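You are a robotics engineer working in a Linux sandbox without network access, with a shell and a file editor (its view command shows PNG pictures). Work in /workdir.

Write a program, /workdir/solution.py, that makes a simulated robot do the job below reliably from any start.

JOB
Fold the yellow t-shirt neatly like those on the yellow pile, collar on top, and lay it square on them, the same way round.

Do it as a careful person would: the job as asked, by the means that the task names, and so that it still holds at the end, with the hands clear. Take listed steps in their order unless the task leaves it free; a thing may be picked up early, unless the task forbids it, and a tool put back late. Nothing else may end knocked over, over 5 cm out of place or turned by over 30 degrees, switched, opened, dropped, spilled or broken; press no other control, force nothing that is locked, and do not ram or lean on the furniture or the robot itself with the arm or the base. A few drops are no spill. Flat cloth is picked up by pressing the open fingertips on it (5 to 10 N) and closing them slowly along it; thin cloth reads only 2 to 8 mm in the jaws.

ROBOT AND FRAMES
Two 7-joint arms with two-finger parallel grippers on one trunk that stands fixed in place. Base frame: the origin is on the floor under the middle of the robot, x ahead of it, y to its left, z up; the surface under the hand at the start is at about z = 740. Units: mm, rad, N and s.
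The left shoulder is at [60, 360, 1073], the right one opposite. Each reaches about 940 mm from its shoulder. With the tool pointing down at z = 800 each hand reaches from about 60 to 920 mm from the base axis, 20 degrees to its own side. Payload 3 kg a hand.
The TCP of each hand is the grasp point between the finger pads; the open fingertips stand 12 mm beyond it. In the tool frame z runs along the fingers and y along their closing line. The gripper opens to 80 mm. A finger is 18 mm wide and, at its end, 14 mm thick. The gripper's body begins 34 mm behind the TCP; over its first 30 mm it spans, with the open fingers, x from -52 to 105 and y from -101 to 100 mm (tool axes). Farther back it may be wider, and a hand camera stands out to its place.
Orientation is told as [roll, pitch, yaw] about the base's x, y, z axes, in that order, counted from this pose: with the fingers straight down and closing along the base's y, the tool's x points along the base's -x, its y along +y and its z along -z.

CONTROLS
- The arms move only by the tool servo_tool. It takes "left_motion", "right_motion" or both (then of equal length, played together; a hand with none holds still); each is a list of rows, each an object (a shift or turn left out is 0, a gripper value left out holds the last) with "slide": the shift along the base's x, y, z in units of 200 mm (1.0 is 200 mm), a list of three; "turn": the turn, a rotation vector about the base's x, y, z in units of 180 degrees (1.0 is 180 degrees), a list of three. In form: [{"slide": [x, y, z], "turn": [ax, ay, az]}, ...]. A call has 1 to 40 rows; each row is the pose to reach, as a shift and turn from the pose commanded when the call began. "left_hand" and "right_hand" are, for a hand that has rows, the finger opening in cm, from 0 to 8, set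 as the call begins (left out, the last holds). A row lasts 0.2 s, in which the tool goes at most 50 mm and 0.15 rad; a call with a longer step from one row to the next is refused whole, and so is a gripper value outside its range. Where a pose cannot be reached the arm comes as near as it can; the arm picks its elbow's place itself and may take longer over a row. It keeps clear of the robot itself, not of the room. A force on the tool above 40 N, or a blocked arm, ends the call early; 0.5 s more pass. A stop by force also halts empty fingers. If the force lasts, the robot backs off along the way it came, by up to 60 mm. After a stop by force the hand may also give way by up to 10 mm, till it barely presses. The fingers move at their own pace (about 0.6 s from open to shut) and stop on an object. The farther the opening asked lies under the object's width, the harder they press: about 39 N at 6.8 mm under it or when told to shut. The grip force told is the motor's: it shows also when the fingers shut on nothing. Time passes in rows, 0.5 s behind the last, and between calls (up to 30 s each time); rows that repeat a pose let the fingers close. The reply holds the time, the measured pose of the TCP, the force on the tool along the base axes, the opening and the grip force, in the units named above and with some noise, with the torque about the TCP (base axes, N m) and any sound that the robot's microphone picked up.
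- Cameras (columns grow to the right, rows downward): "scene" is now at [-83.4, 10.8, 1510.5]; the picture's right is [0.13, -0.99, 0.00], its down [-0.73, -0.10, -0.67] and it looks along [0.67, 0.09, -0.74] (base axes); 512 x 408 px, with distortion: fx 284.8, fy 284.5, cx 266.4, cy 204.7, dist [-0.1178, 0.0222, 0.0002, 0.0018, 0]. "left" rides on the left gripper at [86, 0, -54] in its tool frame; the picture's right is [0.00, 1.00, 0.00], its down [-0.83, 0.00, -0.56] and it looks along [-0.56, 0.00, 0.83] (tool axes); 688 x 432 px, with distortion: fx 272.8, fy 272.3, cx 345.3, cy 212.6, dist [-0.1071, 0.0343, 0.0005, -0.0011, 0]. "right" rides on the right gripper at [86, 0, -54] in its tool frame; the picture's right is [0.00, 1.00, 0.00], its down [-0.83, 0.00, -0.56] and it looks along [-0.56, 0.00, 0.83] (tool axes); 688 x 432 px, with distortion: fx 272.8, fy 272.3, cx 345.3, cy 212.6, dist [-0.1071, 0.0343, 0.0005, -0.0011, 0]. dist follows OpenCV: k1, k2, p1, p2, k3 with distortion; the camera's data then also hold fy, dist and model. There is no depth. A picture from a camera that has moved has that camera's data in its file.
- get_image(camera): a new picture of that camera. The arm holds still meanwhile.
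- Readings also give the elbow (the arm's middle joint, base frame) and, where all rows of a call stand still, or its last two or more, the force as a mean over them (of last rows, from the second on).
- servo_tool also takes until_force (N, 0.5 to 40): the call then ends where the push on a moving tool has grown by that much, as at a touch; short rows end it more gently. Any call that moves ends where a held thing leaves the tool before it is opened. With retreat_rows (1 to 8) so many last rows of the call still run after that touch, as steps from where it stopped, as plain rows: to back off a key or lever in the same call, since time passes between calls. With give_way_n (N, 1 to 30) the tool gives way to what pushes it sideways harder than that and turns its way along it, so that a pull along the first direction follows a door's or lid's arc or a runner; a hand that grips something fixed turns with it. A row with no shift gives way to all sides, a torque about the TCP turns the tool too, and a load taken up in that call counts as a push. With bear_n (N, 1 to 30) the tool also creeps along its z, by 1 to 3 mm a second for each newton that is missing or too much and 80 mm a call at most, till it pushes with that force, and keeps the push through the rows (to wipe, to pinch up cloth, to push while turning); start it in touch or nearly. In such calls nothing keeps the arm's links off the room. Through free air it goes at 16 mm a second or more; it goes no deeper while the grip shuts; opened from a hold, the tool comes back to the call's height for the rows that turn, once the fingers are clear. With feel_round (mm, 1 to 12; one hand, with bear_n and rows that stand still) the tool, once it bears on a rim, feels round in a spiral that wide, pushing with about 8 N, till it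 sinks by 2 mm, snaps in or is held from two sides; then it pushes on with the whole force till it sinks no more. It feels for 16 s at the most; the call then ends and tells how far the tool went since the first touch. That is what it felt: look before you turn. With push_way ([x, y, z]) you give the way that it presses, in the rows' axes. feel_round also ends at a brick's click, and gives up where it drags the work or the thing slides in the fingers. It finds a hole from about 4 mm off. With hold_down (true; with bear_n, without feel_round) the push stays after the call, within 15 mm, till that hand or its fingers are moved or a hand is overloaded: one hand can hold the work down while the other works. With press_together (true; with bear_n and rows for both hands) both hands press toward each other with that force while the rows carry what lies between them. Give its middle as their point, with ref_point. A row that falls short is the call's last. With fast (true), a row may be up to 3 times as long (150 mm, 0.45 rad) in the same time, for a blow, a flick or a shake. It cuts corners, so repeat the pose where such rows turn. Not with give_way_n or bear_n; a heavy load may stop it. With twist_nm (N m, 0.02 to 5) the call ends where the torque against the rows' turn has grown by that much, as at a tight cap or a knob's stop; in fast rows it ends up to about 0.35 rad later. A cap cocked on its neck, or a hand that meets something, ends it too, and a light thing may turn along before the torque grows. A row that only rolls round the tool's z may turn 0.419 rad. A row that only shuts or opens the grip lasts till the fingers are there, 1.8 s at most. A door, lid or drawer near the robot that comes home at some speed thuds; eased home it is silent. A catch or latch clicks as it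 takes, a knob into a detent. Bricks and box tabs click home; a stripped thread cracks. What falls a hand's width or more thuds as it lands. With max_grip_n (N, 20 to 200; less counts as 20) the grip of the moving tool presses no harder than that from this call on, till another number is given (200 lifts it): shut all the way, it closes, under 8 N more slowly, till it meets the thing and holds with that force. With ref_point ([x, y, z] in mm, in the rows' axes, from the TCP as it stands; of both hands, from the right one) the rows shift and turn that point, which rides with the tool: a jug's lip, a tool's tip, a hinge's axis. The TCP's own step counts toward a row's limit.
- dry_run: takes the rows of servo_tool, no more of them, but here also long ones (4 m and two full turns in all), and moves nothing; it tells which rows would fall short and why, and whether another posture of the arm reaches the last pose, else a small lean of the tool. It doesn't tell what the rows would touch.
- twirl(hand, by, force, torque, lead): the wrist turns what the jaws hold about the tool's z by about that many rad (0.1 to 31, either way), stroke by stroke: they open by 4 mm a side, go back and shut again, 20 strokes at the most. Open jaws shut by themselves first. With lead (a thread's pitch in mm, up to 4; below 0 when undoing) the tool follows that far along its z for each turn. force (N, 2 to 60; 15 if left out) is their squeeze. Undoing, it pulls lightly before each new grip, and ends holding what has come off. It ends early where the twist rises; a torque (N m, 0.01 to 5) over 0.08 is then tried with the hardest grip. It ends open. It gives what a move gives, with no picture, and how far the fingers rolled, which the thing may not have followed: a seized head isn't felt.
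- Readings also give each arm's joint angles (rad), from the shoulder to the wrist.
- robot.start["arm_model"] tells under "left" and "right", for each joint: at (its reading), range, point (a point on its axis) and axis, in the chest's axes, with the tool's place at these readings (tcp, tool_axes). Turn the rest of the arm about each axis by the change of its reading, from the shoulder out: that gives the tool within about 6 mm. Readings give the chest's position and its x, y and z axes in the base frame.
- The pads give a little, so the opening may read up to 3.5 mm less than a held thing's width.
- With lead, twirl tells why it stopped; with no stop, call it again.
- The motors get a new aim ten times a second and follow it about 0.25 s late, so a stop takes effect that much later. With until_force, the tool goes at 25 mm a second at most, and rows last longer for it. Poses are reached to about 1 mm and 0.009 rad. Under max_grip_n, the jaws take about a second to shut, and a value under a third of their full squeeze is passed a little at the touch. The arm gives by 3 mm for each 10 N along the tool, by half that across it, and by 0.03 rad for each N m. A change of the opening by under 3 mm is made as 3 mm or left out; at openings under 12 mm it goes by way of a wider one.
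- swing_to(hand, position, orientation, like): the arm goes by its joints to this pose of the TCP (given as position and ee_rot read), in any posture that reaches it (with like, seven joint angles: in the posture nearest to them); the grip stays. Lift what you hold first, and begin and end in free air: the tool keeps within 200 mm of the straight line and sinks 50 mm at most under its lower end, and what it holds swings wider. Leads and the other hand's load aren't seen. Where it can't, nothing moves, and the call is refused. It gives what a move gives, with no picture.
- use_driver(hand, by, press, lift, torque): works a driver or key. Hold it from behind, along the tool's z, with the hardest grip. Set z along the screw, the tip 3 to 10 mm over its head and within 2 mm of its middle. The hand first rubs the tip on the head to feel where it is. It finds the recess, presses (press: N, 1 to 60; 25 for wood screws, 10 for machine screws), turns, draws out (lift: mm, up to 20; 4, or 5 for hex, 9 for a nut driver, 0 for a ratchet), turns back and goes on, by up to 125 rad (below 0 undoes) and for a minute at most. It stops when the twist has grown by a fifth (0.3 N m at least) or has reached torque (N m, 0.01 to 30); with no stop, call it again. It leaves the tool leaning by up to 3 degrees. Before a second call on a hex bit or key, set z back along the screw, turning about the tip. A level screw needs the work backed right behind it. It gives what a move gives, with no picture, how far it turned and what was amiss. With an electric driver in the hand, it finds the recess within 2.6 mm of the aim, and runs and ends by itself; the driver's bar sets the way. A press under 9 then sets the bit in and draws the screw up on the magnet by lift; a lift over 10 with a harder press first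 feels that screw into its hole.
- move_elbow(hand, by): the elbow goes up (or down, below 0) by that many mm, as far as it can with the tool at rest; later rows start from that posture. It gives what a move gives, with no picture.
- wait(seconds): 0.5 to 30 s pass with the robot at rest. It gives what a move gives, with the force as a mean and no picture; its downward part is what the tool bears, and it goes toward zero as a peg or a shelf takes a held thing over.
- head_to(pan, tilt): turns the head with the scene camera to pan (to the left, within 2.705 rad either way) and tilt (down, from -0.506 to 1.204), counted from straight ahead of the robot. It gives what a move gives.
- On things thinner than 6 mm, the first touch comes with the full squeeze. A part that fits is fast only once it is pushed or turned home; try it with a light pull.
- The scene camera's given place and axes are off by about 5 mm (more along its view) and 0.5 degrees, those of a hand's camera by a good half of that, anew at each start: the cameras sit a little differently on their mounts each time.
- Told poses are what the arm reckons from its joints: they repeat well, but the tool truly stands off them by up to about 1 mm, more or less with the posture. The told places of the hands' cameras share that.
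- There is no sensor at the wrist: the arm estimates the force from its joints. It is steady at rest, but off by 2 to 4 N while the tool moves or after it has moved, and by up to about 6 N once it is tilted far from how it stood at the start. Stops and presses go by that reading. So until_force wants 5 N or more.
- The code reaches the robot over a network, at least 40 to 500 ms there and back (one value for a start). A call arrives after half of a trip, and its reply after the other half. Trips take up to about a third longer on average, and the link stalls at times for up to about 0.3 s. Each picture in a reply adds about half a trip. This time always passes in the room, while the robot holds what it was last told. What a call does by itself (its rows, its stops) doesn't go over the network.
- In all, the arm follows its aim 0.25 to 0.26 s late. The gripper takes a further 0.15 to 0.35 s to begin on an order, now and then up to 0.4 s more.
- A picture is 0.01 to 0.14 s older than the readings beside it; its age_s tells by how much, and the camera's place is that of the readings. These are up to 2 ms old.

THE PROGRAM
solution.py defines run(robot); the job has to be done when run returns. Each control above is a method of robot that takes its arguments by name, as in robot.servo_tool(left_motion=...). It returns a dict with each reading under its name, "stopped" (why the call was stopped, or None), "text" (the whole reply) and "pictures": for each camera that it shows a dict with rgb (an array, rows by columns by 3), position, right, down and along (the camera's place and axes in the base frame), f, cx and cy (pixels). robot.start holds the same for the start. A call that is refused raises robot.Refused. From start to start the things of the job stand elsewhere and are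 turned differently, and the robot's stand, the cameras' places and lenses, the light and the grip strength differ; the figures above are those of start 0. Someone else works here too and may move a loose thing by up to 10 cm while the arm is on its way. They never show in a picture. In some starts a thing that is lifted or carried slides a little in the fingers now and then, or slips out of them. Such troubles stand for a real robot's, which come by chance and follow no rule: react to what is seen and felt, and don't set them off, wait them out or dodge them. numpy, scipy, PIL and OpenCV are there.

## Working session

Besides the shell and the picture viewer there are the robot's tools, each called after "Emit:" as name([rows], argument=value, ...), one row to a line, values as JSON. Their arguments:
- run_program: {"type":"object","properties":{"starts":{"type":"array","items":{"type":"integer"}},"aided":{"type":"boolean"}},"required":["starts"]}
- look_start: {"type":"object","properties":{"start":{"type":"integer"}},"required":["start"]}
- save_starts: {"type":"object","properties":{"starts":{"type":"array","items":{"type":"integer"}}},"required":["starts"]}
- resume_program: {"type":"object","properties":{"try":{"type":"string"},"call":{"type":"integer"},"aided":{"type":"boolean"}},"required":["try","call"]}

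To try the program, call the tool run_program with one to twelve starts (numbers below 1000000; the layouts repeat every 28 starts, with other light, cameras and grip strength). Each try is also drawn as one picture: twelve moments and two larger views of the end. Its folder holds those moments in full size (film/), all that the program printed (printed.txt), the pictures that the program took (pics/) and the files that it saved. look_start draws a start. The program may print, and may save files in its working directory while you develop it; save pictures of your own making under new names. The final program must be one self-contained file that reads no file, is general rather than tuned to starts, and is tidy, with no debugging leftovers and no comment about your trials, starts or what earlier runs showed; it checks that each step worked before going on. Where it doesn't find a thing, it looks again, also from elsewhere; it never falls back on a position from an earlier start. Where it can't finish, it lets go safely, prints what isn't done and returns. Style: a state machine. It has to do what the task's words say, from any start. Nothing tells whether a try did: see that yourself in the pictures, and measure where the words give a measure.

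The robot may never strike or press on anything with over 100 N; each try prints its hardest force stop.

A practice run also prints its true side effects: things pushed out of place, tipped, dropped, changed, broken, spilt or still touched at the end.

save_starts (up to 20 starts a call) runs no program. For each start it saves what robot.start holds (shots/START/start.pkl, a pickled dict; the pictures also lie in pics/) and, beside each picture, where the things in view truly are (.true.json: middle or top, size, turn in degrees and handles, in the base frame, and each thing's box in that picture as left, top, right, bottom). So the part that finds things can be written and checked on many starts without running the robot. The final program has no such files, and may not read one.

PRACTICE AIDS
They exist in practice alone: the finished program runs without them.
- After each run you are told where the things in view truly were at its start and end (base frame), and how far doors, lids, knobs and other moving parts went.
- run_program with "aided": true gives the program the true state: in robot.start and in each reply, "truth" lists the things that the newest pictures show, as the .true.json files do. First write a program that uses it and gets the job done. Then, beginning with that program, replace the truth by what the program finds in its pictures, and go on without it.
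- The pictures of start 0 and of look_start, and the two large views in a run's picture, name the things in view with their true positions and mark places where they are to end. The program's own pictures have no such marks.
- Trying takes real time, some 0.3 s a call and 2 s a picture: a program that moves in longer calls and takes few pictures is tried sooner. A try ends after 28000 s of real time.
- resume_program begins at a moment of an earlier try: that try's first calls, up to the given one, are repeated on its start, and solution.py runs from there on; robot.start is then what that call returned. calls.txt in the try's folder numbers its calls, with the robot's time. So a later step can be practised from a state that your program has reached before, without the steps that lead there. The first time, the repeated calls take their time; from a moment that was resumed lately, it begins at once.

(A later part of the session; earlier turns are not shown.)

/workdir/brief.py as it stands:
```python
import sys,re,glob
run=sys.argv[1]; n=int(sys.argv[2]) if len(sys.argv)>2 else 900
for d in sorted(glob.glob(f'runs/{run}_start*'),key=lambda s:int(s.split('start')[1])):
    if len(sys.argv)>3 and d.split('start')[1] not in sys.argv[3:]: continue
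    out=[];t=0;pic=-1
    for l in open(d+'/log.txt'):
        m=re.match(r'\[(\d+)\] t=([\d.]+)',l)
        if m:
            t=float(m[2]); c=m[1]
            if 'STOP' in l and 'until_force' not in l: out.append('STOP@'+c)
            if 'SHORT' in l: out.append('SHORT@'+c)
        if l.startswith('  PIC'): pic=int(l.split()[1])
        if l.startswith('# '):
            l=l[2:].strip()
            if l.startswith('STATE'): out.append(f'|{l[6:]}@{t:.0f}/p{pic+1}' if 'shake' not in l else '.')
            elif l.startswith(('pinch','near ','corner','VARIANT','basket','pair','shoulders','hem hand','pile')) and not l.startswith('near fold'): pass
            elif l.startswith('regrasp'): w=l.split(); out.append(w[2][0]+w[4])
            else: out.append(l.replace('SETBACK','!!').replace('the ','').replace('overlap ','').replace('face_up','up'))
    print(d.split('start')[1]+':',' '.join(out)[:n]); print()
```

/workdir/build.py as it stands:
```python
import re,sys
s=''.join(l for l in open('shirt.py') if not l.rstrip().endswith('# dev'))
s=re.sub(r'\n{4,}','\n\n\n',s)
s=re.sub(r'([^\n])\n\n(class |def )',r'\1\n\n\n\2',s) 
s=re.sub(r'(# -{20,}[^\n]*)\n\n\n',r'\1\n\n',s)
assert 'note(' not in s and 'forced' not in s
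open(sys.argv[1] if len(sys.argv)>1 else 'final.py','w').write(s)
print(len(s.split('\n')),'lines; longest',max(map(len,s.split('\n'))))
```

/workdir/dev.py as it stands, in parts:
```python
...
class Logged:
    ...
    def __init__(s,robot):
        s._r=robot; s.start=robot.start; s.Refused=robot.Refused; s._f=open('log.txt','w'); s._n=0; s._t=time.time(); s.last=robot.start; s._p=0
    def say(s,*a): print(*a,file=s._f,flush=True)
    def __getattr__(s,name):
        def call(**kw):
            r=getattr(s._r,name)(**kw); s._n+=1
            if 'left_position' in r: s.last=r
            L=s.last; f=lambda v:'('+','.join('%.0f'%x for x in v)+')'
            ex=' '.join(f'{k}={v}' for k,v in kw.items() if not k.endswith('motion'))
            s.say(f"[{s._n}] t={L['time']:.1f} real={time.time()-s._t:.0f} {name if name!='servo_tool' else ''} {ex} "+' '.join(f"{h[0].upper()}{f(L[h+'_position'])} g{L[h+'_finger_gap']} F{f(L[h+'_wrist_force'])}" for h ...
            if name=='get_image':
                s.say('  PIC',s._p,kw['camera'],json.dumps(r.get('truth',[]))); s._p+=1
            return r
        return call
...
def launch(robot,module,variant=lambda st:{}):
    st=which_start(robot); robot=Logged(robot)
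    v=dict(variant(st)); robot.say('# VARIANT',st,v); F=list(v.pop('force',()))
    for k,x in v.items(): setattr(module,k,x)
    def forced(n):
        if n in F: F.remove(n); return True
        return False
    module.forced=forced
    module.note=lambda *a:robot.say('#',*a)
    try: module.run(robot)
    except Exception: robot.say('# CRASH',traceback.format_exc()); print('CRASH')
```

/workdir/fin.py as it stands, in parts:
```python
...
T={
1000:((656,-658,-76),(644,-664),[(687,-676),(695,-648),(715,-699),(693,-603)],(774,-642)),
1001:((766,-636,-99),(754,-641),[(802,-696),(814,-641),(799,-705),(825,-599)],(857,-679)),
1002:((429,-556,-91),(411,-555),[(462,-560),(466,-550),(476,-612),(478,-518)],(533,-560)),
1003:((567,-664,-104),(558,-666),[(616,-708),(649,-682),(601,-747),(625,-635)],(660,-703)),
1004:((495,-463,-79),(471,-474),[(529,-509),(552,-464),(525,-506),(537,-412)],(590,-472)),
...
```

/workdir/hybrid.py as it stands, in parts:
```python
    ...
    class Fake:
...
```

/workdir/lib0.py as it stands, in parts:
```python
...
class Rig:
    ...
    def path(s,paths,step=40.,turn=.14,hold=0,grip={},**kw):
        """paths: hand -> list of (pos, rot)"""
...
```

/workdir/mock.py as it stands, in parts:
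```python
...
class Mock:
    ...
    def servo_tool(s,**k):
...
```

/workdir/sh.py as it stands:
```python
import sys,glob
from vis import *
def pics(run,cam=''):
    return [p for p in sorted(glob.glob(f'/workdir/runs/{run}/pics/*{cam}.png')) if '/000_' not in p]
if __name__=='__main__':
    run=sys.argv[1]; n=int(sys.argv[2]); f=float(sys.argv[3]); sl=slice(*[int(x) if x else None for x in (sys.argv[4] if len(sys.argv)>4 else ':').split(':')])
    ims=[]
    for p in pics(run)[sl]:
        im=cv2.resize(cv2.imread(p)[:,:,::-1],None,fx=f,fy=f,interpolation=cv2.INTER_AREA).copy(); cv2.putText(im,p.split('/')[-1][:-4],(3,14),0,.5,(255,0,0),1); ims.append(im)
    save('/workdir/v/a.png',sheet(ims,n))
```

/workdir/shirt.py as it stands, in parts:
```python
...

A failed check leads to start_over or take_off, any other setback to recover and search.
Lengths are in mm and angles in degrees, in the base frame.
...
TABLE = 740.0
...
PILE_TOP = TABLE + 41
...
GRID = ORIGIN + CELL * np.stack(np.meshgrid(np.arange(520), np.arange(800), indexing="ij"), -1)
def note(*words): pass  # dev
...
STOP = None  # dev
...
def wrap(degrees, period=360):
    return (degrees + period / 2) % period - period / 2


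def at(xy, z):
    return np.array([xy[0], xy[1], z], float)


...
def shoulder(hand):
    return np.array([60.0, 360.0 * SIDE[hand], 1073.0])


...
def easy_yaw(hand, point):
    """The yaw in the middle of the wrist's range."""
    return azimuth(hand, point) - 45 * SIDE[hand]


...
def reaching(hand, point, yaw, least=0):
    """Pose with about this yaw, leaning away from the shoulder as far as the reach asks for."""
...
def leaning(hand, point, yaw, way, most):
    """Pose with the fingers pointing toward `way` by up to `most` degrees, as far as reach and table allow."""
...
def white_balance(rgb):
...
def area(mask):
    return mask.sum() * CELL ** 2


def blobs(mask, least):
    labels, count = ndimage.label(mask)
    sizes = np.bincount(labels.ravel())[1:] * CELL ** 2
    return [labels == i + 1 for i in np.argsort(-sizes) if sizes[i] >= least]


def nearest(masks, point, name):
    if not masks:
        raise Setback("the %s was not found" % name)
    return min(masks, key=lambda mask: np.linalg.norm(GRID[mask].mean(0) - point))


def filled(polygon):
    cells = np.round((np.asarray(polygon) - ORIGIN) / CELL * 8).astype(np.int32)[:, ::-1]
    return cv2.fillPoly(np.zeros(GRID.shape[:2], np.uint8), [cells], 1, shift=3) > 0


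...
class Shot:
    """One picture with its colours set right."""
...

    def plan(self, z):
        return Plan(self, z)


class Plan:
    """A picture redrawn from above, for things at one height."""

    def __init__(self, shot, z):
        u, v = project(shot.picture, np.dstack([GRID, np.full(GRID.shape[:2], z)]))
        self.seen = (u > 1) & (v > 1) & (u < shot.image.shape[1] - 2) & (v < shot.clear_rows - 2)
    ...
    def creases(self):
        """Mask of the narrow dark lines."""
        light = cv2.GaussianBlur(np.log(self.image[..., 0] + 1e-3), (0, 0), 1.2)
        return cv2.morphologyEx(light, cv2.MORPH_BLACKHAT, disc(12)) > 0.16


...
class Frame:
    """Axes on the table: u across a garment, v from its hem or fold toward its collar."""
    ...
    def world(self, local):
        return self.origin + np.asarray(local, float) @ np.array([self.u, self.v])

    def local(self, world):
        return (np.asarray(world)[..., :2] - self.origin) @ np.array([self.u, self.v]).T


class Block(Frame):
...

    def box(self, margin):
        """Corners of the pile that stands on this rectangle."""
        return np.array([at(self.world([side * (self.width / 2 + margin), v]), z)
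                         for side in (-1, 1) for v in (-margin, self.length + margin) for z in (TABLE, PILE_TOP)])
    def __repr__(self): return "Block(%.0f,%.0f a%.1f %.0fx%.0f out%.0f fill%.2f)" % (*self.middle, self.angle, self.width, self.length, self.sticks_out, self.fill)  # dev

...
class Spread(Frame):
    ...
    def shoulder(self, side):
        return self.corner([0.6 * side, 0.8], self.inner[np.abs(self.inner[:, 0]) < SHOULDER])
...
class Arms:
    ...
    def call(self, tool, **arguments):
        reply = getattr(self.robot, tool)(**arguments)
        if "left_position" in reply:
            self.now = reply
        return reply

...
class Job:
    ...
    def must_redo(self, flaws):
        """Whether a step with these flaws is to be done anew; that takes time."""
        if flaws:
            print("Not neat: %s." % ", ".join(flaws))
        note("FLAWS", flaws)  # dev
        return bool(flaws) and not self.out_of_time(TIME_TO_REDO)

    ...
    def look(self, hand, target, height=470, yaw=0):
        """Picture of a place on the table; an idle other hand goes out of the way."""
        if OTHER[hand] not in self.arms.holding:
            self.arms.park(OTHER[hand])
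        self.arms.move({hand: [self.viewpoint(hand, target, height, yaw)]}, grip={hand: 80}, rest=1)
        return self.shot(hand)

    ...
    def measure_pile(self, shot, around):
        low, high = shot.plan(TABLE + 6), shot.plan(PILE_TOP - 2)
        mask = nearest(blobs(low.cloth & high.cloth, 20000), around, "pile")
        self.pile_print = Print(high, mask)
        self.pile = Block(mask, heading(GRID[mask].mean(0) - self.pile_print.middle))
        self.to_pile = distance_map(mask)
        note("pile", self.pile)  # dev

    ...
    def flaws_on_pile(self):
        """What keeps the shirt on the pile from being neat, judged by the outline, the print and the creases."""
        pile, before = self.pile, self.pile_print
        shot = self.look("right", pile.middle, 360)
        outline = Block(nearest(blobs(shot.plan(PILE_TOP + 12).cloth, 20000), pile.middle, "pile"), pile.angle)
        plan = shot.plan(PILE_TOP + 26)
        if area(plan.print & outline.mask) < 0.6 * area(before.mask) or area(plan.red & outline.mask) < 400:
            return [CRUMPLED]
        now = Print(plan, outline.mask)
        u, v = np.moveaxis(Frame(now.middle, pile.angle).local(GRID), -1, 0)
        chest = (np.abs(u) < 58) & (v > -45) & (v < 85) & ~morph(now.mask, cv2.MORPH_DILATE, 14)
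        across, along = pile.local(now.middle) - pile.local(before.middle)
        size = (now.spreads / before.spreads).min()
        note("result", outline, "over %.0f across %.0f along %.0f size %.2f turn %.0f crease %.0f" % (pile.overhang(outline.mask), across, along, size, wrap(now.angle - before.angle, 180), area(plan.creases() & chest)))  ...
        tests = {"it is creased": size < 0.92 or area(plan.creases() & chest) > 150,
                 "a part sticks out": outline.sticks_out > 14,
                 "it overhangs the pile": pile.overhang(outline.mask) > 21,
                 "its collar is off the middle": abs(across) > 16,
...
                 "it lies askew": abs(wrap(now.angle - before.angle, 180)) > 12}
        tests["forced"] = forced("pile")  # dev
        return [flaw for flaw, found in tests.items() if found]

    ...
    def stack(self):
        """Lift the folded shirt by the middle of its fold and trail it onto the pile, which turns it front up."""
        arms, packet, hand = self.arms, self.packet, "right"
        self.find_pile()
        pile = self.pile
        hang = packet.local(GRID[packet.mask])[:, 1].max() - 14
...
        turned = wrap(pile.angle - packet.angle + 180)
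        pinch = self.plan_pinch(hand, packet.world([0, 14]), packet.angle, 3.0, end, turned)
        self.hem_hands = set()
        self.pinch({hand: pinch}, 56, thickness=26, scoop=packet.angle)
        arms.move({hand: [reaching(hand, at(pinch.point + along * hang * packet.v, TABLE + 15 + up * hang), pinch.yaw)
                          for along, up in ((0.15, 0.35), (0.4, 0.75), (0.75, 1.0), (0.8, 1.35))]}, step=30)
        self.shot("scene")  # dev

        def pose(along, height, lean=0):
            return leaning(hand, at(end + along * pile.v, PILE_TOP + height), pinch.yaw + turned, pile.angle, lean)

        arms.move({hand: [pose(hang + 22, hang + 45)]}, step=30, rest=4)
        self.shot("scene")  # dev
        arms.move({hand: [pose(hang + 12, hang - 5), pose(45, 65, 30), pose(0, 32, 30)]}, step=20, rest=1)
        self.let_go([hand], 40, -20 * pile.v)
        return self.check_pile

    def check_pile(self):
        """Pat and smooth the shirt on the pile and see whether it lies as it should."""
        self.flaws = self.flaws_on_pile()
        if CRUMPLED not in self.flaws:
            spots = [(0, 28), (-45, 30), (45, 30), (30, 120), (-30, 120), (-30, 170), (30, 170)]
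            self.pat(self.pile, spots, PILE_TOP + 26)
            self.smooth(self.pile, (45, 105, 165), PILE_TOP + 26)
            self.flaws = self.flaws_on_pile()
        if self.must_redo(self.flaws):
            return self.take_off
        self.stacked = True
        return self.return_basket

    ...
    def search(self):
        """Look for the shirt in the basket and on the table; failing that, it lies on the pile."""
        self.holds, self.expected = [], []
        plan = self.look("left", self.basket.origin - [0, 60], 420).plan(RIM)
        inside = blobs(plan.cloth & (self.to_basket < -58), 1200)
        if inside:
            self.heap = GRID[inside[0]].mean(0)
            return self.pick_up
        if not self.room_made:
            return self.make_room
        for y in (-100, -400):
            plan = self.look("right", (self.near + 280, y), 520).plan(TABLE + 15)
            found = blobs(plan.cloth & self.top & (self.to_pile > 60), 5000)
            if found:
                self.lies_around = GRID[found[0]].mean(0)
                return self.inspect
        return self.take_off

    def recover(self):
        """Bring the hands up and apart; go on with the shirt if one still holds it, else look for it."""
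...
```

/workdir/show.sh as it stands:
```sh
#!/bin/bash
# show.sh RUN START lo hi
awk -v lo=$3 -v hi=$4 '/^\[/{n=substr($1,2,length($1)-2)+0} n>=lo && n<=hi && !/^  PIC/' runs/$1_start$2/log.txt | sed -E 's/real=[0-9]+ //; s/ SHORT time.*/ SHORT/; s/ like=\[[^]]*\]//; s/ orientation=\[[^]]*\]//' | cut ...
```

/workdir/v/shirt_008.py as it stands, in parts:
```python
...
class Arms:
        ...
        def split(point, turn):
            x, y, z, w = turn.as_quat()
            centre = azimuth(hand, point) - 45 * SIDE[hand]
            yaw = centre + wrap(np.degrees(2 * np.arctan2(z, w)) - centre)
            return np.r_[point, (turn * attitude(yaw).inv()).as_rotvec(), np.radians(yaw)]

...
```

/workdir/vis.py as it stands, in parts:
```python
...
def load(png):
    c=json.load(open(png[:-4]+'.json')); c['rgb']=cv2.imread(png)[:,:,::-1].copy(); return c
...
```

View /workdir/v/a.png

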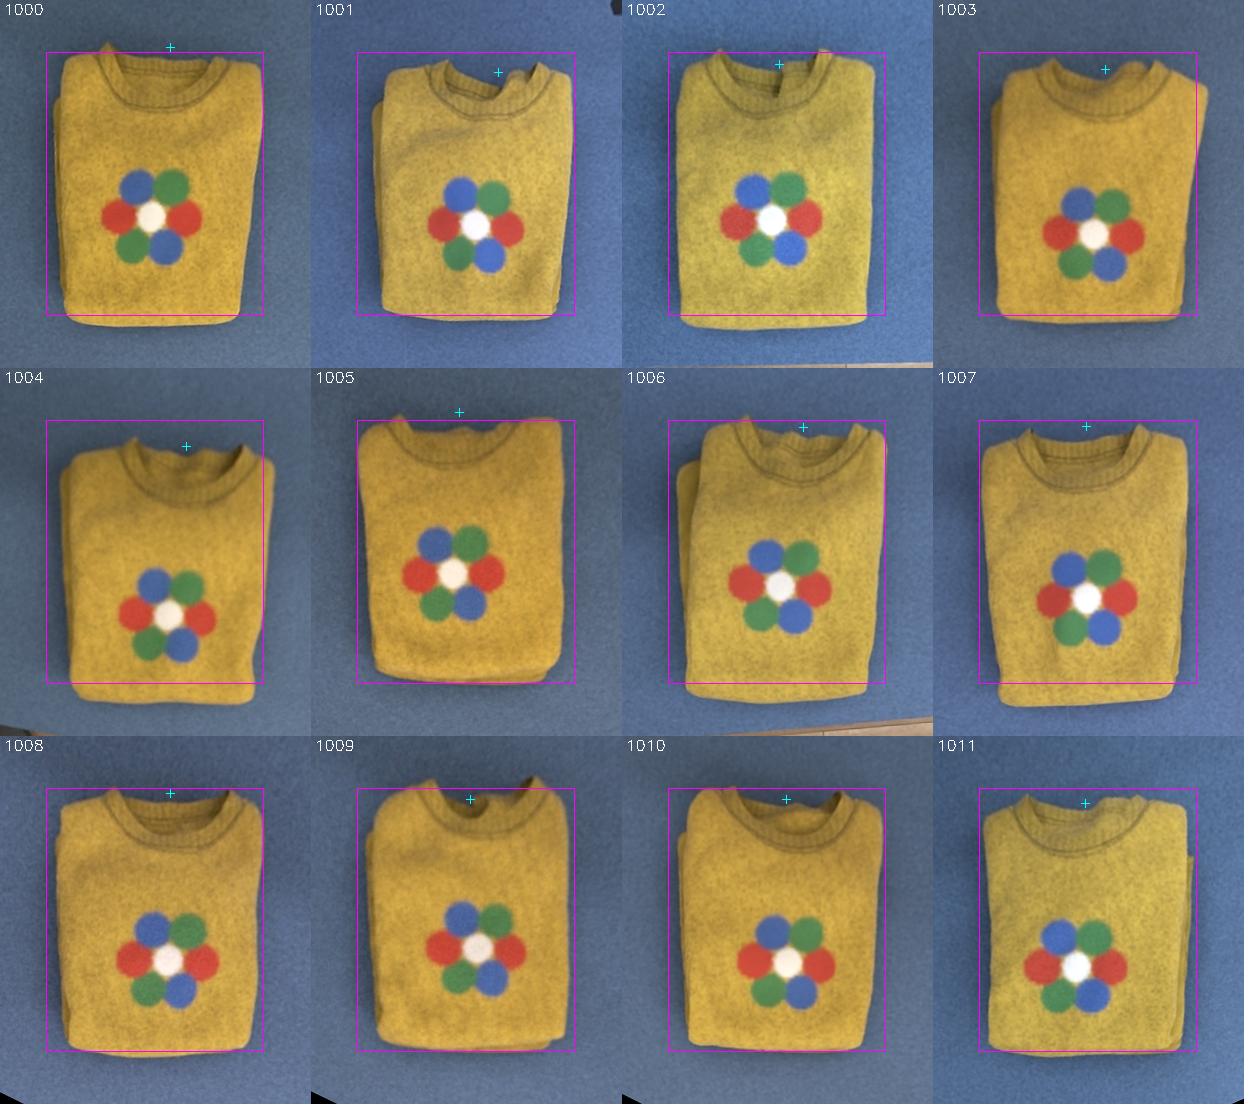

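```bash
cd /workdir && cat > meas.py <<'E'
"""Edges of the stacked shirt and of the pile before, in the frame of the pile's true top shirt."""
import sys,glob,pickle,numpy as np,cv2
import shirt as S
from vis import load
from fin import T
def rights(run,st): return sorted(glob.glob(f'runs/{run}_start{st}/pics/*_right.png'),key=lambda p:int(p.split('/')[-1].split('_')[0]))
def edges(mask,fr):
    u,v=fr.local(S.GRID[mask]).T
    lv=lambda a,b:[(u[np.abs(v-l)<3].min(),u[np.abs(v-l)<3].max()) for l in np.arange(a,b,6)]
    lo,hi=np.median(lv(-95,-60),0),np.median(lv(45,80),0)
    col=np.array([(v[np.abs(u-l)<3].min(),v[np.abs(u-l)<3].max()) for l in np.arange(-60,70,6)])
    return np.r_[lo,hi,np.median(col[:,0]),np.percentile(col[:,1],80),u.min(),u.max(),v.min(),v.max()]
run=sys.argv[1]
print('          fold-end L R | collar-end L R | fold, collar | extremes u,v')
for st in map(int,sys.argv[2:]):
    (x,y,yaw)=T[st][0]; fr=S.Frame((x,y),yaw+90); fs=rights(run,st); cams=[load(f) for f in fs]
    gain=S.white_balance(cams[0]['rgb'])
    job=S.Job.__new__(S.Job); out=[]
    for f,c in zip(fs,cams):
        p=np.array(c['position'])
        if np.linalg.norm(p[:2]-(x,y))>230 or c['along'][2]>-.85: continue
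        shot=S.Shot(c,gain,True); h=p[2]-740
        if abs(h-400)<22 or abs(h-430)<12 or abs(h-460)<12:
            try: job.measure_pile(shot,np.array([x,y]))
            except Exception as e: continue
            pe=edges(job.pile.mask,fr)
        elif abs(h-360)<17:
            job.look=lambda *a:shot; msg=[]; S.note=lambda *a:msg.append(a[-1])
            fl=job.flaws_on_pile(); S.note=lambda *a:None
            m=S.nearest(S.blobs(shot.plan(796).cloth,20000),(x,y),'p'); e=edges(m,fr)
            out.append((f.split('/')[-1][:3],msg[-1] if msg else '',fl,e))
    print(st,'pile  ',pe.round().astype(int),'print',fr.local(job.pile_print.middle).round(),'ang %.1f'%S.wrap(job.pile.angle-fr.angle))
    for n,msg,fl,e in out: print('   ',n,' ',e.round().astype(int),msg,fl)
E
python meas.py 019 $(seq 1000 1011)
```

```text
          fold-end L R | collar-end L R | fold, collar | extremes u,v
1000 pile   [ -85   80  -91   85 -115  100  -92   86 -116  101] print [ -4. -58.] ang 0.1
    172   [ -82   75  -87   85 -118  112  -88   85 -120  119] over 19 across -2 along 31 size 1.03 turn 2 crease 0 []
    184   [ -82   74  -87   91 -121  112  -88   92 -122  119] over 19 across 1 along 27 size 0.99 turn 0 crease 0 []
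1001 pile   [ -79   84  -86   89 -116   93  -87   91 -117   96] print [ -0. -60.] ang 0.2
    262   [ -74   80  -80   83 -115  102  -81   85 -116  104] over 10 across 6 along 26 size 0.97 turn -2 crease 0 []
    274   [ -73   80  -80   89 -116  101  -81   90 -117  104] over 10 across 8 along 22 size 0.98 turn -4 crease 0 []
1002 pile   [ -85   80  -91   85 -112  101  -91   87 -114  104] print [ -4. -56.] ang 0.2
    173   [ -85   77  -87   80 -121  110  -87   81 -122  118] over 13 across -2 along 25 size 1.00 turn 5 crease 0 []
    186   [ -85   76  -87   81 -123  110  -87   81 -124  114] over 13 across -1 along 23 size 1.00 turn 4 crease 0 []
1003 pile   [ -83   85  -89   91 -118   97  -89   92 -119   98] print [ -1. -61.] ang -0.0
    208   [ -80   81  -83   93 -118  103  -84   93 -119  106] over 10 across 5 along 20 size 1.00 turn -4 crease 0 []
    221   [ -78   81  -82   99 -118  102  -83  101 -119  104] over 10 across 7 along 15 size 0.99 turn -2 crease 0 []
1004 pile   [ -78   87  -85   90 -116   97  -86   92 -117  100] print [  2. -59.] ang 0.6
    198   [ -75   84  -81   86 -125   88  -82   87 -126   95] over 8 across 14 along 4 size 0.96 turn -1 crease 44 []
    212   [ -75   85  -81   93 -129   88  -82   94 -131   92] over 13 across 14 along 1 size 0.95 turn 0 crease 0 ['it lies too far along the pile']
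    353   [ -75   88  -81  101 -124   90  -82  103 -126   97] over 12 across 18 along 5 size 0.96 turn -10 crease 0 ['its collar is off the middle']
    365   [ -74   88  -81  101 -127   90  -82  103 -128   96] over 13 across 18 along 4 size 0.97 turn -9 crease 0 ['its collar is off the middle']
    523   [ -74   86  -80   93 -126   88  -82   93 -127   92] over 10 across 5 along 5 size 0.97 turn -2 crease 0 []
    535   [ -75   85  -80  100 -129   88  -82  101 -130   94] over 13 across 7 along 2 size 0.98 turn -3 crease 0 []
1005 pile   [ -84   81  -91   85 -114  101  -91   85 -115  103] print [ -4. -57.] ang 0.9
    169   [ -81   82  -89   79 -112  117  -89   83 -113  121] over 20 across -8 along 37 size 1.01 turn 3 crease 0 ['it lies too far along the pile']
    182   [ -81   81  -91   82 -112  113  -93   83 -114  115] over 15 across -8 along 35 size 0.99 turn 2 crease 0 []
1006 pile   [ -83   82  -91   87 -116   99  -92   89 -117  101] print [ -3. -59.] ang 0.4
    188   [ -78   78  -86   86 -127  112  -87   87 -130  115] over 17 across 2 along 28 size 1.02 turn -3 crease 0 []
    201   [ -78   81  -85   91 -127  110  -87   92 -129  115] over 15 across 6 along 26 size 1.00 turn -4 crease 0 []
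1007 pile   [ -84   82  -91   87 -120   95  -91   89 -121   97] print [ -4. -62.] ang -0.1
    211   [ -82   78  -90   82 -127  102  -91   84 -128  107] over 10 across 1 along 22 size 0.98 turn 4 crease 4 []
    224   [ -80   78  -91   84 -130  102  -92   85 -133  105] over 12 across 3 along 20 size 0.98 turn 3 crease 0 []
1008 pile   [ -82   84  -87   87 -115   99  -88   88 -117  101] print [ -1. -58.] ang 0.5
    169   [ -80   84  -85   85 -114  107  -85   87 -115  111] over 11 across 8 along 24 size 1.01 turn -0 crease 0 []
    181   [ -80   83  -85   90 -115  107  -86   91 -117  110] over 10 across 9 along 22 size 0.99 turn -2 crease 0 []
1009 pile   [ -80   87  -88   88 -114  102  -89   90 -115  104] print [  1. -56.] ang 1.5
    172   [ -78   88  -85   83 -112  120  -86   89 -113  124] over 21 across 7 along 30 size 0.98 turn -4 crease 0 []
    185   [ -78   85  -86   86 -112  117  -86   87 -113  121] over 18 across 6 along 28 size 0.98 turn -2 crease 0 []
1010 pile   [ -81   84  -87   86 -114  101  -88   87 -115  102] print [ -1. -57.] ang 0.5
    199   [ -79   79  -85   83 -112  112  -85   83 -113  113] over 13 across 8 along 23 size 1.01 turn -4 crease 0 []
    211   [ -79   76  -85   88 -112  110  -85   89 -113  112] over 14 across 7 along 18 size 0.98 turn -4 crease 0 []
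1011 pile   [ -84   84  -91   91 -115  100  -91   92 -117  102] print [ -2. -58.] ang -0.0
    168   [ -88   81  -86   86 -114  105  -89   89 -115  109] over 9 across -8 along 20 size 1.00 turn 0 crease 0 []
    181   [ -86   81  -88   86 -115  104  -90   89 -117  105] over 6 across -7 along 16 size 1.00 turn 0 crease 0 []
```

```bash
cd /workdir && cat > place.py <<'E'
import glob,re,numpy as np,shirt as S
rows=[]
B=r'Block\((-?\d+),(-?\d+) a(-?[\d.]+) (\d+)x(\d+)'
for d in sorted(glob.glob('runs/01[678]_start*')):
    try: L=open(d+'/log.txt').read()
    except FileNotFoundError: continue
    for part in L.split('# STATE check_packet')[1:]:
        pk=re.search('# packet '+B,part); pl=re.findall('# pile '+B,part.split('# STATE check_pile')[0]); rs=re.findall('# result '+B+r'.*across (-?\d+) along (-?\d+)',part)
        if not(pk and pl and len(rs)>=2): continue
        pk=np.array(pk.groups(),float); pl=np.array(pl[-1],float); r=np.array(rs[1],float)
        fr=S.Frame(pl[:2],pl[2]); end=fr.world([0,-pl[4]/2+21+(pl[4]-pk[4])/2])
        p=S.at(end,S.PILE_TOP+32); yaw=S.easy_yaw('right',p)
        lean=np.degrees((S.leaning('right',p,yaw,pl[2],30)[1]*S.reaching('right',p,yaw)[1].inv()).magnitude())
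        m=fr.local(r[:2]); rows.append((np.linalg.norm(end-S.shoulder('right')[:2]),lean,pk[4],r[4],m[0],m[1],r[5],r[6],d[5:]))
for r in sorted(rows): print('dist %.0f lean %2.0f packet %.0f on pile %.0f middle u %3.0f v %3.0f across %3.0f along %3.0f %s'%r)
E
python place.py
```

```text
dist 365 lean  0 packet 203 on pile 219 middle u  -0 v -10 across  11 along  -3 018_start164
dist 443 lean  0 packet 225 on pile 238 middle u  -2 v  -2 across  -6 along  17 018_start157
dist 481 lean 12 packet 224 on pile 248 middle u  -8 v  -1 across -24 along  33 017_start166
dist 483 lean 12 packet 218 on pile 229 middle u  -1 v  -0 across  -2 along  20 018_start167
dist 499 lean 21 packet 209 on pile 220 middle u   4 v  -4 across  12 along   6 017_start146
dist 500 lean 21 packet 218 on pile 228 middle u   2 v  -1 across   9 along  11 018_start163
dist 501 lean 30 packet 223 on pile 233 middle u   0 v   4 across   3 along  22 018_start169
dist 507 lean 24 packet 204 on pile 220 middle u  -4 v  -1 across   1 along  13 017_start163
dist 523 lean 30 packet 215 on pile 226 middle u   3 v  -4 across   8 along   4 017_start148
dist 543 lean 30 packet 214 on pile 229 middle u  -2 v   6 across   2 along  21 018_start173
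dist 561 lean 30 packet 207 on pile 223 middle u  -1 v   5 across  -1 along  17 018_start170
dist 571 lean 30 packet 219 on pile 236 middle u   6 v   5 across   2 along  21 017_start150
dist 577 lean 30 packet 218 on pile 230 middle u  -3 v   2 across  -3 along  19 018_start165
dist 587 lean 30 packet 214 on pile 227 middle u   3 v  -0 across   6 along  13 018_start155
dist 599 lean 30 packet 218 on pile 228 middle u   4 v   1 across   2 along  19 017_start160
dist 601 lean 30 packet 218 on pile 232 middle u   2 v   2 across  13 along  20 017_start151
dist 644 lean 30 packet 217 on pile 229 middle u  -3 v   3 across   3 along  22 017_start143
dist 656 lean 30 packet 219 on pile 232 middle u  -3 v   3 across  -3 along  24 017_start140
dist 668 lean 30 packet 214 on pile 228 middle u   6 v  -1 across  15 along  15 017_start161
dist 669 lean 30 packet 213 on pile 224 middle u   1 v  -4 across   7 along   5 018_start161
dist 677 lean 30 packet 217 on pile 230 middle u   1 v   7 across   4 along  24 018_start154
```

```bash
cd /workdir && cp solution.py solution_019.py && cp shirt.py shirt_019.py && python - <<'E'
s=open('shirt.py').read()
def rep(a,b):
    global s
    assert s.count(a)==1,(s.count(a),a)
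    s=s.replace(a,b)
rep('''        end = pile.world([-3, 24 + (pile.length - packet.length) / 2])
''','''        # Close to the shoulder the fingers cannot trail, and upright fingers draw the shirt farther.
        inset = np.interp(np.linalg.norm(pile.origin - shoulder("right")[:2]), [440, 520], [30, 23])
        end = pile.world([-5, inset + (pile.length - packet.length) / 2])
''')
rep('not 1 < along < 36','not -1 < along < 37')
open('shirt.py','w').write(s)
E
timeout 500 python mock.py 22 70 1 | tail -3; python build.py solution.py && python -c "import solution" && diff solution_019.py solution.py
```

```text
Not neat: it lies too far along the pile.
Not done: the shirt lies on the pile, but it lies too far along the pile.
time 670.8999999999997
1381 lines; longest 118
719c719
<                  "it lies too far along the pile": not 1 < along < 36,
---
>                  "it lies too far along the pile": not -1 < along < 37,
1230c1230,1232
<         end = pile.world([-3, 24 + (pile.length - packet.length) / 2])
---
>         # Close to the shoulder the fingers cannot trail, and upright fingers draw the shirt farther.
>         inset = np.interp(np.linalg.norm(pile.origin - shoulder("right")[:2]), [440, 520], [30, 23])
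>         end = pile.world([-5, inset + (pile.length - packet.length) / 2])
```

```bash
cd /workdir && python - <<'E'
s=open('shirt.py').read()
def rep(a,b):
    global s
    assert s.count(a)==1,(s.count(a),a)
    s=s.replace(a,b)
rep('''        tests = {"it is creased": size < 0.92 or area(plan.creases() & chest) > 150,
''','''        tests = {"its print is puckered or lies too low": size < 0.935,
                 "it is creased": area(plan.creases() & chest) > 150,
''')
rep('''        if self.must_redo(self.flaws):
            return self.take_off
''','''        if self.must_redo(self.flaws):
            return self.search
''')
rep('A failed check leads to start_over or take_off, any other setback to recover and search.','A failed check leads to start_over, or by search to take_off; any other setback leads to recover.')
open('shirt.py','w').write(s)
E
timeout 500 python mock.py 22 70 1 | tail -8; python build.py solution.py && python -c "import solution"
python - <<'E'
# replay: would search() see anything but the pile in the pictures taken after stacking?
import sys,glob; sys.path.insert(0,'/workdir')
import numpy as np, shirt as S
from vis import load
from fin import T
from meas import rights
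E
grep -h -A3 "STATE search" runs/017_start*/log.txt | grep "STATE" | sort | uniq -c; python brief.py 017 6000 | grep -o "|search@[0-9]*/p[0-9]* [^|]*|[a-z_]*" 
```

```text
# holds [(16, True), (6, False)] line 90
# holds [(13, False)] line 170
Not neat: its print is puckered or lies too low, it lies too far along the pile.
# holds [(288, True), (53, False)] line 90
# holds [(13, False)] line 170
Not neat: its print is puckered or lies too low, it lies too far along the pile.
Not done: the shirt lies on the pile, but its print is puckered or lies too low and it lies too far along the pile.
time 593.9
1382 lines; longest 118
      3 # STATE search
|search@249/p40 |inspect
|search@34/p4 |make_room
|search@48/p7 |inspectTraceback (most recent call last):
  File "<stdin>", line 6, in <module>
  File "/workdir/meas.py", line 13, in <module>
    run=sys.argv[1]
        ~~~~~~~~^^^
IndexError: list index out of range
```

```bash
cd /workdir && python - <<'E'
s=open('shirt.py').read()
def rep(a,b):
    global s
    assert s.count(a)==1,(s.count(a),a)
    s=s.replace(a,b)
rep('''    def box(self, margin):
        """Corners of the pile that stands on this rectangle."""
        return np.array([at(self.world([side * (self.width / 2 + margin), v]), z)
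                         for side in (-1, 1) for v in (-margin, self.length + margin) for z in (TABLE, PILE_TOP)])
''','''    def box(self, margin, top=PILE_TOP):
        """Corners of the pile that stands on this rectangle."""
        return np.array([at(self.world([side * (self.width / 2 + margin), v]), z)
                         for side in (-1, 1) for v in (-margin, self.length + margin) for z in (TABLE, top)])
''')
rep('''    def plan(self, z):
        return Plan(self, z)
''','''    def plan(self, z):
        return Plan(self, z)

    def hidden_by(self, corners, z):
        """Mask of what a body with these corners hides of the plan at this height."""
        eye = np.asarray(self.picture["position"])
        cast = eye[:2] + (corners - eye)[:, :2] * (z - eye[2]) / (corners[:, 2:] - eye[2])
        return filled(cv2.convexHull(cast.astype(np.float32))[:, 0])
''')
rep('''            plan = self.look("right", (self.near + 280, y), 520).plan(TABLE + 15)
            found = blobs(plan.cloth & self.top & (self.to_pile > 60), 5000)
''','''            shot = self.look("right", (self.near + 280, y), 520)
            pile = shot.hidden_by(self.pile.box(35, PILE_TOP + 30), TABLE + 15)
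            found = blobs(shot.plan(TABLE + 15).cloth & self.top & ~pile, 5000)
''')
open('shirt.py','w').write(s)

d=open('dev.py').read()
d=d.replace('''        def call(**kw):
            r=getattr''','''        def call(**kw):
            if name=='servo_tool' and s.drop:
                state,hand,test=s.drop
                if s.state==state and 0.8<s.last[hand+'_finger_gap']<30 and s.last[hand+'_grasp_force']>8 and hand+'_hand' not in kw:
                    s.count+=1
                    if test(s.count,s.last):
                        s.drop=None; s.say('# INJECT',state,hand,s.last[hand+'_position']); s.module.STOP=s.last['time']+s.after
                        s.servo_tool(**{hand+'_motion':[{}]*5,hand+'_hand':4}); s.servo_tool(**{hand+'_motion':[{}]*3,hand+'_hand':0})
            r=getattr''')
d=d.replace("s._r=robot;","s.drop=None; s.state=None; s.count=0; s.module=None; s.after=170; s._r=robot;")
d=d.replace('''    for k,x in v.items(): setattr''','''    robot.drop=v.pop('drop',None); robot.module=module; robot.after=v.pop('after',170)
    for k,x in v.items(): setattr''')
d=d.replace("if n in F: F.remove(n); return True","if n in F: F.remove(n); module.STOP=robot.last['time']+60; return True")
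d=d.replace('''    module.note=lambda *a:robot.say('#',*a)
''','''    def note(*a):
        if a[0]=='STATE': robot.state=a[1]
        robot.say('#',*a)
    module.note=note
''')
open('dev.py','w').write(d)
E
./show.sh 018 154 0 400 150 | awk '/STATE/{print} /^\[/{print "   ",$0}' | grep -v "swing_to\|get_image\|head_to" | sed -E 's/ E \(.*//; s/ F\([^)]*\)//g' | awk '/STATE (pick_up|take_shoulders|take_hem|fold_side|fold_in_half|stack)/{p=1} /STATE (shake_out|inspect|check_)/{p=0} p' | cut -c1-130; ls shots
```

```text
# STATE pick_up
    [7] t=11.6  left_hand=8.0 L(660,107,1002) g80.0 R(580,-450,1130) g80.0
    [9] t=13.8   L(677,107,809) g80.0 R(580,-450,1130) g80.0
    [10] t=16.6  left_hand=0.0 L(677,106,808) g8.2 R(580,-450,1130) g80.0
    [11] t=18.9   L(676,108,1150) g8.2 R(580,-450,1130) g80.0
# STATE take_shoulders
    [73] t=145.1  left_hand=3.8 right_hand=3.8 L(478,126,759) g39.0 R(759,33,760) g38.3
    [74] t=146.7  bear_n=8 L(479,126,755) g39.0 R(760,33,756) g38.4
    [75] t=148.2  bear_n=8 left_hand=0.0 right_hand=0.0 L(479,124,755) g3.5 R(761,32,756) g2.4
    [76] t=149.5 move_elbow hand=right by=11.766582468044101 L(479,125,755) g3.5 R(761,33,757) g2.4
    [77] t=152.6   L(680,104,1161) g3.5 R(680,-184,1160) g2.4
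    [78] t=155.4  until_force=6 L(679,140,1162) g3.5 R(679,-220,1160) g2.4
    [80] t=157.7   L(800,122,1129) g3.5 R(799,-221,1131) g2.4
    [81] t=162.0   L(434,121,767) g3.5 R(434,-222,768) g2.4
    [82] t=169.2  left_hand=3.6 right_hand=3.6 L(434,121,878) g36.5 R(434,-221,877) g36.4
# STATE take_hem
    [86] t=180.8  left_hand=3.8 right_hand=3.8 L(756,103,759) g36.5 R(762,-175,760) g38.0
    [87] t=182.3  bear_n=8 L(756,103,755) g36.6 R(762,-175,755) g38.0
    [88] t=184.3  bear_n=8 left_hand=0.0 right_hand=0.0 L(757,102,755) g3.8 R(762,-174,755) g2.6
    [89] t=185.6 move_elbow hand=right by=22.01088089405139 L(757,102,755) g3.8 R(762,-174,755) g2.6
    [90] t=188.8   L(562,82,1204) g3.8 R(676,-162,1204) g2.5
    [91] t=191.1  until_force=6 L(550,104,1205) g3.8 R(686,-184,1204) g2.5
    [93] t=195.0   L(432,-278,1175) g3.8 R(727,-333,1176) g2.5
    [94] t=200.0   L(503,125,767) g3.8 R(798,73,767) g2.5
    [95] t=202.7  left_hand=3.6 right_hand=3.6 L(502,125,877) g35.8 R(798,73,876) g35.5
# STATE fold_side
    [99] t=215.9  left_hand=3.4 right_hand=3.4 L(521,132,759) g32.9 R(430,-180,759) g33.8
    [100] t=217.4  bear_n=8 L(522,132,756) g32.8 R(430,-180,755) g33.8
    [101] t=218.9  bear_n=8 L(522,132,755) g32.8 R(431,-180,755) g33.7
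    [102] t=224.7  bear_n=8 left_hand=0.0 right_hand=0.0 L(522,131,756) g4.6 R(432,-180,755) g5.2
    [103] t=227.6   L(666,87,780) g4.2 R(571,-223,778) g3.1
    [104] t=230.2  left_hand=2.4 right_hand=2.4 L(691,83,890) g24.2 R(596,-227,888) g24.1
# STATE fold_side
    [110] t=249.6  left_hand=3.4 right_hand=3.4 L(795,90,760) g34.2 R(776,-251,759) g34.0
    [111] t=251.2  bear_n=8 L(795,90,755) g34.4 R(776,-251,755) g34.1
    [112] t=252.7  bear_n=8 left_hand=0.0 right_hand=0.0 L(796,89,755) g3.4 R(777,-250,755) g3.2
    [113] t=255.7   L(649,100,784) g3.1 R(623,-240,783) g3.0
    [114] t=258.4  left_hand=2.4 right_hand=2.4 L(624,104,893) g24.1 R(598,-235,893) g24.0
# STATE fold_in_half
    [122] t=283.7  right_hand=5.6 L(470,345,1199) g24.1 R(666,112,770) g56.0
    [123] t=285.3  bear_n=8 L(470,345,1200) g24.1 R(667,110,760) g55.6
    [124] t=288.1  bear_n=8 right_hand=0.0 L(470,345,1200) g24.1 R(667,109,757) g5.0
    [125] t=293.0   L(470,345,1200) g24.1 R(603,-245,787) g5.0
    [126] t=295.7  right_hand=4.4 L(470,345,1200) g24.1 R(597,-280,897) g44.0
# STATE stack
    [132] t=316.0  right_hand=8.0 L(470,345,1200) g24.1 R(716,-652,1072) g79.6
    [134] t=323.0  right_hand=5.6 L(470,345,1200) g24.1 R(630,-86,781) g55.6
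    [135] t=324.5  bear_n=8 L(470,345,1200) g24.1 R(629,-87,775) g55.6
    [136] t=326.1  bear_n=8 L(470,345,1200) g24.1 R(629,-87,768) g55.6
    [137] t=327.6  bear_n=8 L(470,345,1200) g24.1 R(628,-89,762) g55.6
    [138] t=329.1  bear_n=8 L(470,345,1200) g24.1 R(628,-89,760) g55.6
    [139] t=331.6  bear_n=8 right_hand=0.0 L(470,345,1200) g24.1 R(629,-90,762) g8.5
    [140] t=334.9   L(470,345,1200) g24.1 R(598,-250,1032) g8.0
    [142] t=340.7   L(470,345,1200) g24.1 R(894,-716,1033) g7.7
    [144] t=345.6   L(470,345,1200) g24.1 R(689,-614,814) g7.7
    [145] t=348.3  right_hand=4.0 L(470,345,1200) g24.1 R(671,-605,924) g39.7
0
1
10
11
12
13
14
140
143
146
148
15
150
151
154
155
157
16
160
161
163
164
165
166
167
169
17
170
172
173
18
19
2
20
21
22
23
24
25
26
27
3
4
5
6
7
8
9
```

```bash
cd /workdir && python - <<'E'
d=open('dev.py').read()
a=d.index("                state,hand,test=s.drop"); b=d.index("            r=getattr(s._r,name)")
d=d[:a]+'''                state,hand,n,frac=s.drop
                if s.state==state and 0.8<s.last[hand+'_finger_gap']<30 and s.last[hand+'_grasp_force']>8 and hand+'_hand' not in kw and hand+'_motion' in kw and 'bear_n' not in kw:
                    s.count+=1
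                    if s.count==n:
                        s.drop=None; s.module.STOP=s.last['time']+s.after
                        s.servo_tool(**{k:(v[:max(1,int(frac*len(v)))] if k.endswith('motion') else v) for k,v in kw.items()})
                        s.say('# INJECT',state,hand,np.round(s.last[hand+'_position']))
                        s.servo_tool(**{hand+'_motion':[{}]*6,hand+'_hand':4})
                        return s.servo_tool(**{hand+'_motion':[{}]*3,hand+'_hand':0})
'''+d[b:]
open('dev.py','w').write(d)
open('solution.py','w').write('''import sys
sys.path.insert(0,'/workdir')
import shirt,dev
V={154:dict(drop=('stack','right',2,1.0)),
   155:dict(drop=('stack','right',3,0.5)),
   164:dict(drop=('stack','right',2,1.0)),
   170:dict(drop=('stack','right',2,0.6)),
   165:dict(drop=('stack','right',3,0.8)),
   173:dict(force=['pile','pile']),
   169:dict(force=['pile','pile']),
   161:dict(drop=('fold_in_half','right',1,0.5),after=260),
   157:dict(drop=('fold_side','right',1,0.5),after=300),
   163:dict(drop=('take_hem','right',4,0.3),after=300),
   167:dict(drop=('shake_out','left',4,1.0),after=400),
   172:dict(drop=('take_shoulders','left',1,1.0),after=350)}
def run(robot):
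    dev.launch(robot,shirt,lambda st:dict(STOP=620,**V.get(st,{})))
''')
E
cat dev.py | sed -n 5,32p | cut -c1-200; timeout 300 python mock.py 22 70 1 | tail -3; python - <<'E'
import sys; sys.path.insert(0,'/workdir')
import numpy as np, shirt as S, glob, cv2
from vis import load,save,sheet
from fin import T
ims=[]
for st in (1000,1003,1004,1006):
    fs=sorted(glob.glob(f'runs/019_start{st}/pics/*_right.png'),key=lambda p:int(p.split('/')[-1].split('_')[0])); cams=[load(f) for f in fs]
    g=S.white_balance(cams[0]['rgb']); job=S.Job.__new__(S.Job); x,y,_=T[st][0]
    job.measure_pile(S.Shot(cams[2],g,True),np.array([x,y]))
    out=[]
    for f,c in zip(fs,cams):
        if c['along'][2]>-.85 or abs(c['position'][2]-1210)>15: continue
        sh=S.Shot(c,g,True); pl=sh.plan(755); hid=sh.hidden_by(job.pile.box(10),755)
        near=pl.cloth&(job.to_pile<130)&(S.GRID[...,1]<y+60)
        out.append((int(c['position'][1]),int(S.area(near)),int(S.area(near&~hid))))
    print(st,out)
E
```

```text
    def __init__(s,robot):
        s.drop=None; s.state=None; s.count=0; s.module=None; s.after=170; s._r=robot; s.start=robot.start; s.Refused=robot.Refused; s._f=open('log.txt','w'); s._n=0; s._t=time.time(); s.last=robot.sta
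    def say(s,*a): print(*a,file=s._f,flush=True)
    def __getattr__(s,name):
        def call(**kw):
            if name=='servo_tool' and s.drop:
                state,hand,n,frac=s.drop
                if s.state==state and 0.8<s.last[hand+'_finger_gap']<30 and s.last[hand+'_grasp_force']>8 and hand+'_hand' not in kw and hand+'_motion' in kw and 'bear_n' not in kw:
                    s.count+=1
                    if s.count==n:
                        s.drop=None; s.module.STOP=s.last['time']+s.after
                        s.servo_tool(**{k:(v[:max(1,int(frac*len(v)))] if k.endswith('motion') else v) for k,v in kw.items()})
                        s.say('# INJECT',state,hand,np.round(s.last[hand+'_position']))
                        s.servo_tool(**{hand+'_motion':[{}]*6,hand+'_hand':4})
                        return s.servo_tool(**{hand+'_motion':[{}]*3,hand+'_hand':0})
            r=getattr(s._r,name)(**kw); s._n+=1
            if 'left_position' in r: s.last=r
            L=s.last; f=lambda v:'('+','.join('%.0f'%x for x in v)+')'
            ex=' '.join(f'{k}={v}' for k,v in kw.items() if not k.endswith('motion'))
            s.say(f"[{s._n}] t={L['time']:.1f} real={time.time()-s._t:.0f} {name if name!='servo_tool' else ''} {ex} "+' '.join(f"{h[0].upper()}{f(L[h+'_position'])} g{L[h+'_finger_gap']} F{f(L[h+'_wr
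            if name=='get_image':
                s.say('  PIC',s._p,kw['camera'],json.dumps(r.get('truth',[]))); s._p+=1
            return r
        return call
def which_start(robot):
    import os
    for s in map(int,os.listdir('/workdir/shots')):
        d=pickle.load(open(f'/workdir/shots/{s}/start.pkl','rb'))
# holds [(16, True), (6, False)] line 90
# holds [(13, False)] line 170
Not neat: its print is puckered or lies too low, it lies too far along the pile.
1000 [(-50, 23020, 0), (-49, 23712, 0), (-82, 35092, 0)]
1003 [(-49, 11512, 0), (-49, 12192, 0), (-81, 24324, 0), (-49, 12392, 0), (-81, 24688, 0)]
1004 [(-51, 37204, 0), (-82, 37244, 0), (-50, 37212, 0), (-83, 37104, 0), (-50, 37344, 0), (-50, 37208, 0), (-83, 37140, 0), (-50, 37340, 0), (-50, 37132, 0), (-83, 37300, 0), (-50, 37488, 0), (-83, 37188, 0)]
1006 [(-49, 15436, 0), (-50, 14368, 0), (-158, 35908, 0)]Traceback (most recent call last):
  File "/workdir/mock.py", line 48, in <module>
    print('=====',sys.argv[1:]); m=Mock(st); S.run(m); print('time',m.t)
                                             ~~~~~^^^
  File "/workdir/shirt.py", line 1423, in run
    state = job.step(state)
  File "/workdir/shirt.py", line 1395, in step
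    return state()
  File "/workdir/shirt.py", line 1346, in search
    pile = shot.hidden_by(self.pile.box(35, PILE_TOP + 30), TABLE + 15)
           ^^^^^^^^^^^^^^
AttributeError: 'Fake' object has no attribute 'hidden_by'
```

```bash
cd /workdir && grep -n "class Fake" -A8 hybrid.py | cut -c1-160; python - <<'E'
import re
h=open('hybrid.py').read()
h=re.sub(r'(\n( *)class Fake[^\n]*\n)',lambda m:m[1]+m[2]+'    def hidden_by(s,c,z): return np.zeros(S.GRID.shape[:2],bool)\n',h,1)
open('hybrid.py','w').write(h)
E
timeout 300 python mock.py 22 70 1 | tail -3
```

```text
14:    class Fake:
15-        def __init__(s,job): s.job=job; s.c=caller()
16-        def shows_cloth(s,p,*a):
17-            t=s.job.arms.position(min(s.job.arms.holding)); L=440 if s.job.regrasps else 250
18-            return (np.linalg.norm(p[:,:2]-t[:2],axis=1)<30)&(p[:,2]>t[2]-L)
19-        def plan(s,z):
20-            j=s.job; s.red=np.zeros(S.GRID.shape[:2],bool); F=W['F']
21-            if 'find_corner' in s.c:
22-                if len(j.arms.holding)==2: W['ends']=[j.arms.position(h)[:2] for h in S.HANDS]
Not neat: its print is puckered or lies too low, it lies too far along the pile.
Not done: the shirt lies on the pile, but its print is puckered or lies too low and it lies too far along the pile.
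time 593.9
<stdin>:3: DeprecationWarning: 'count' is passed as positional argument
```

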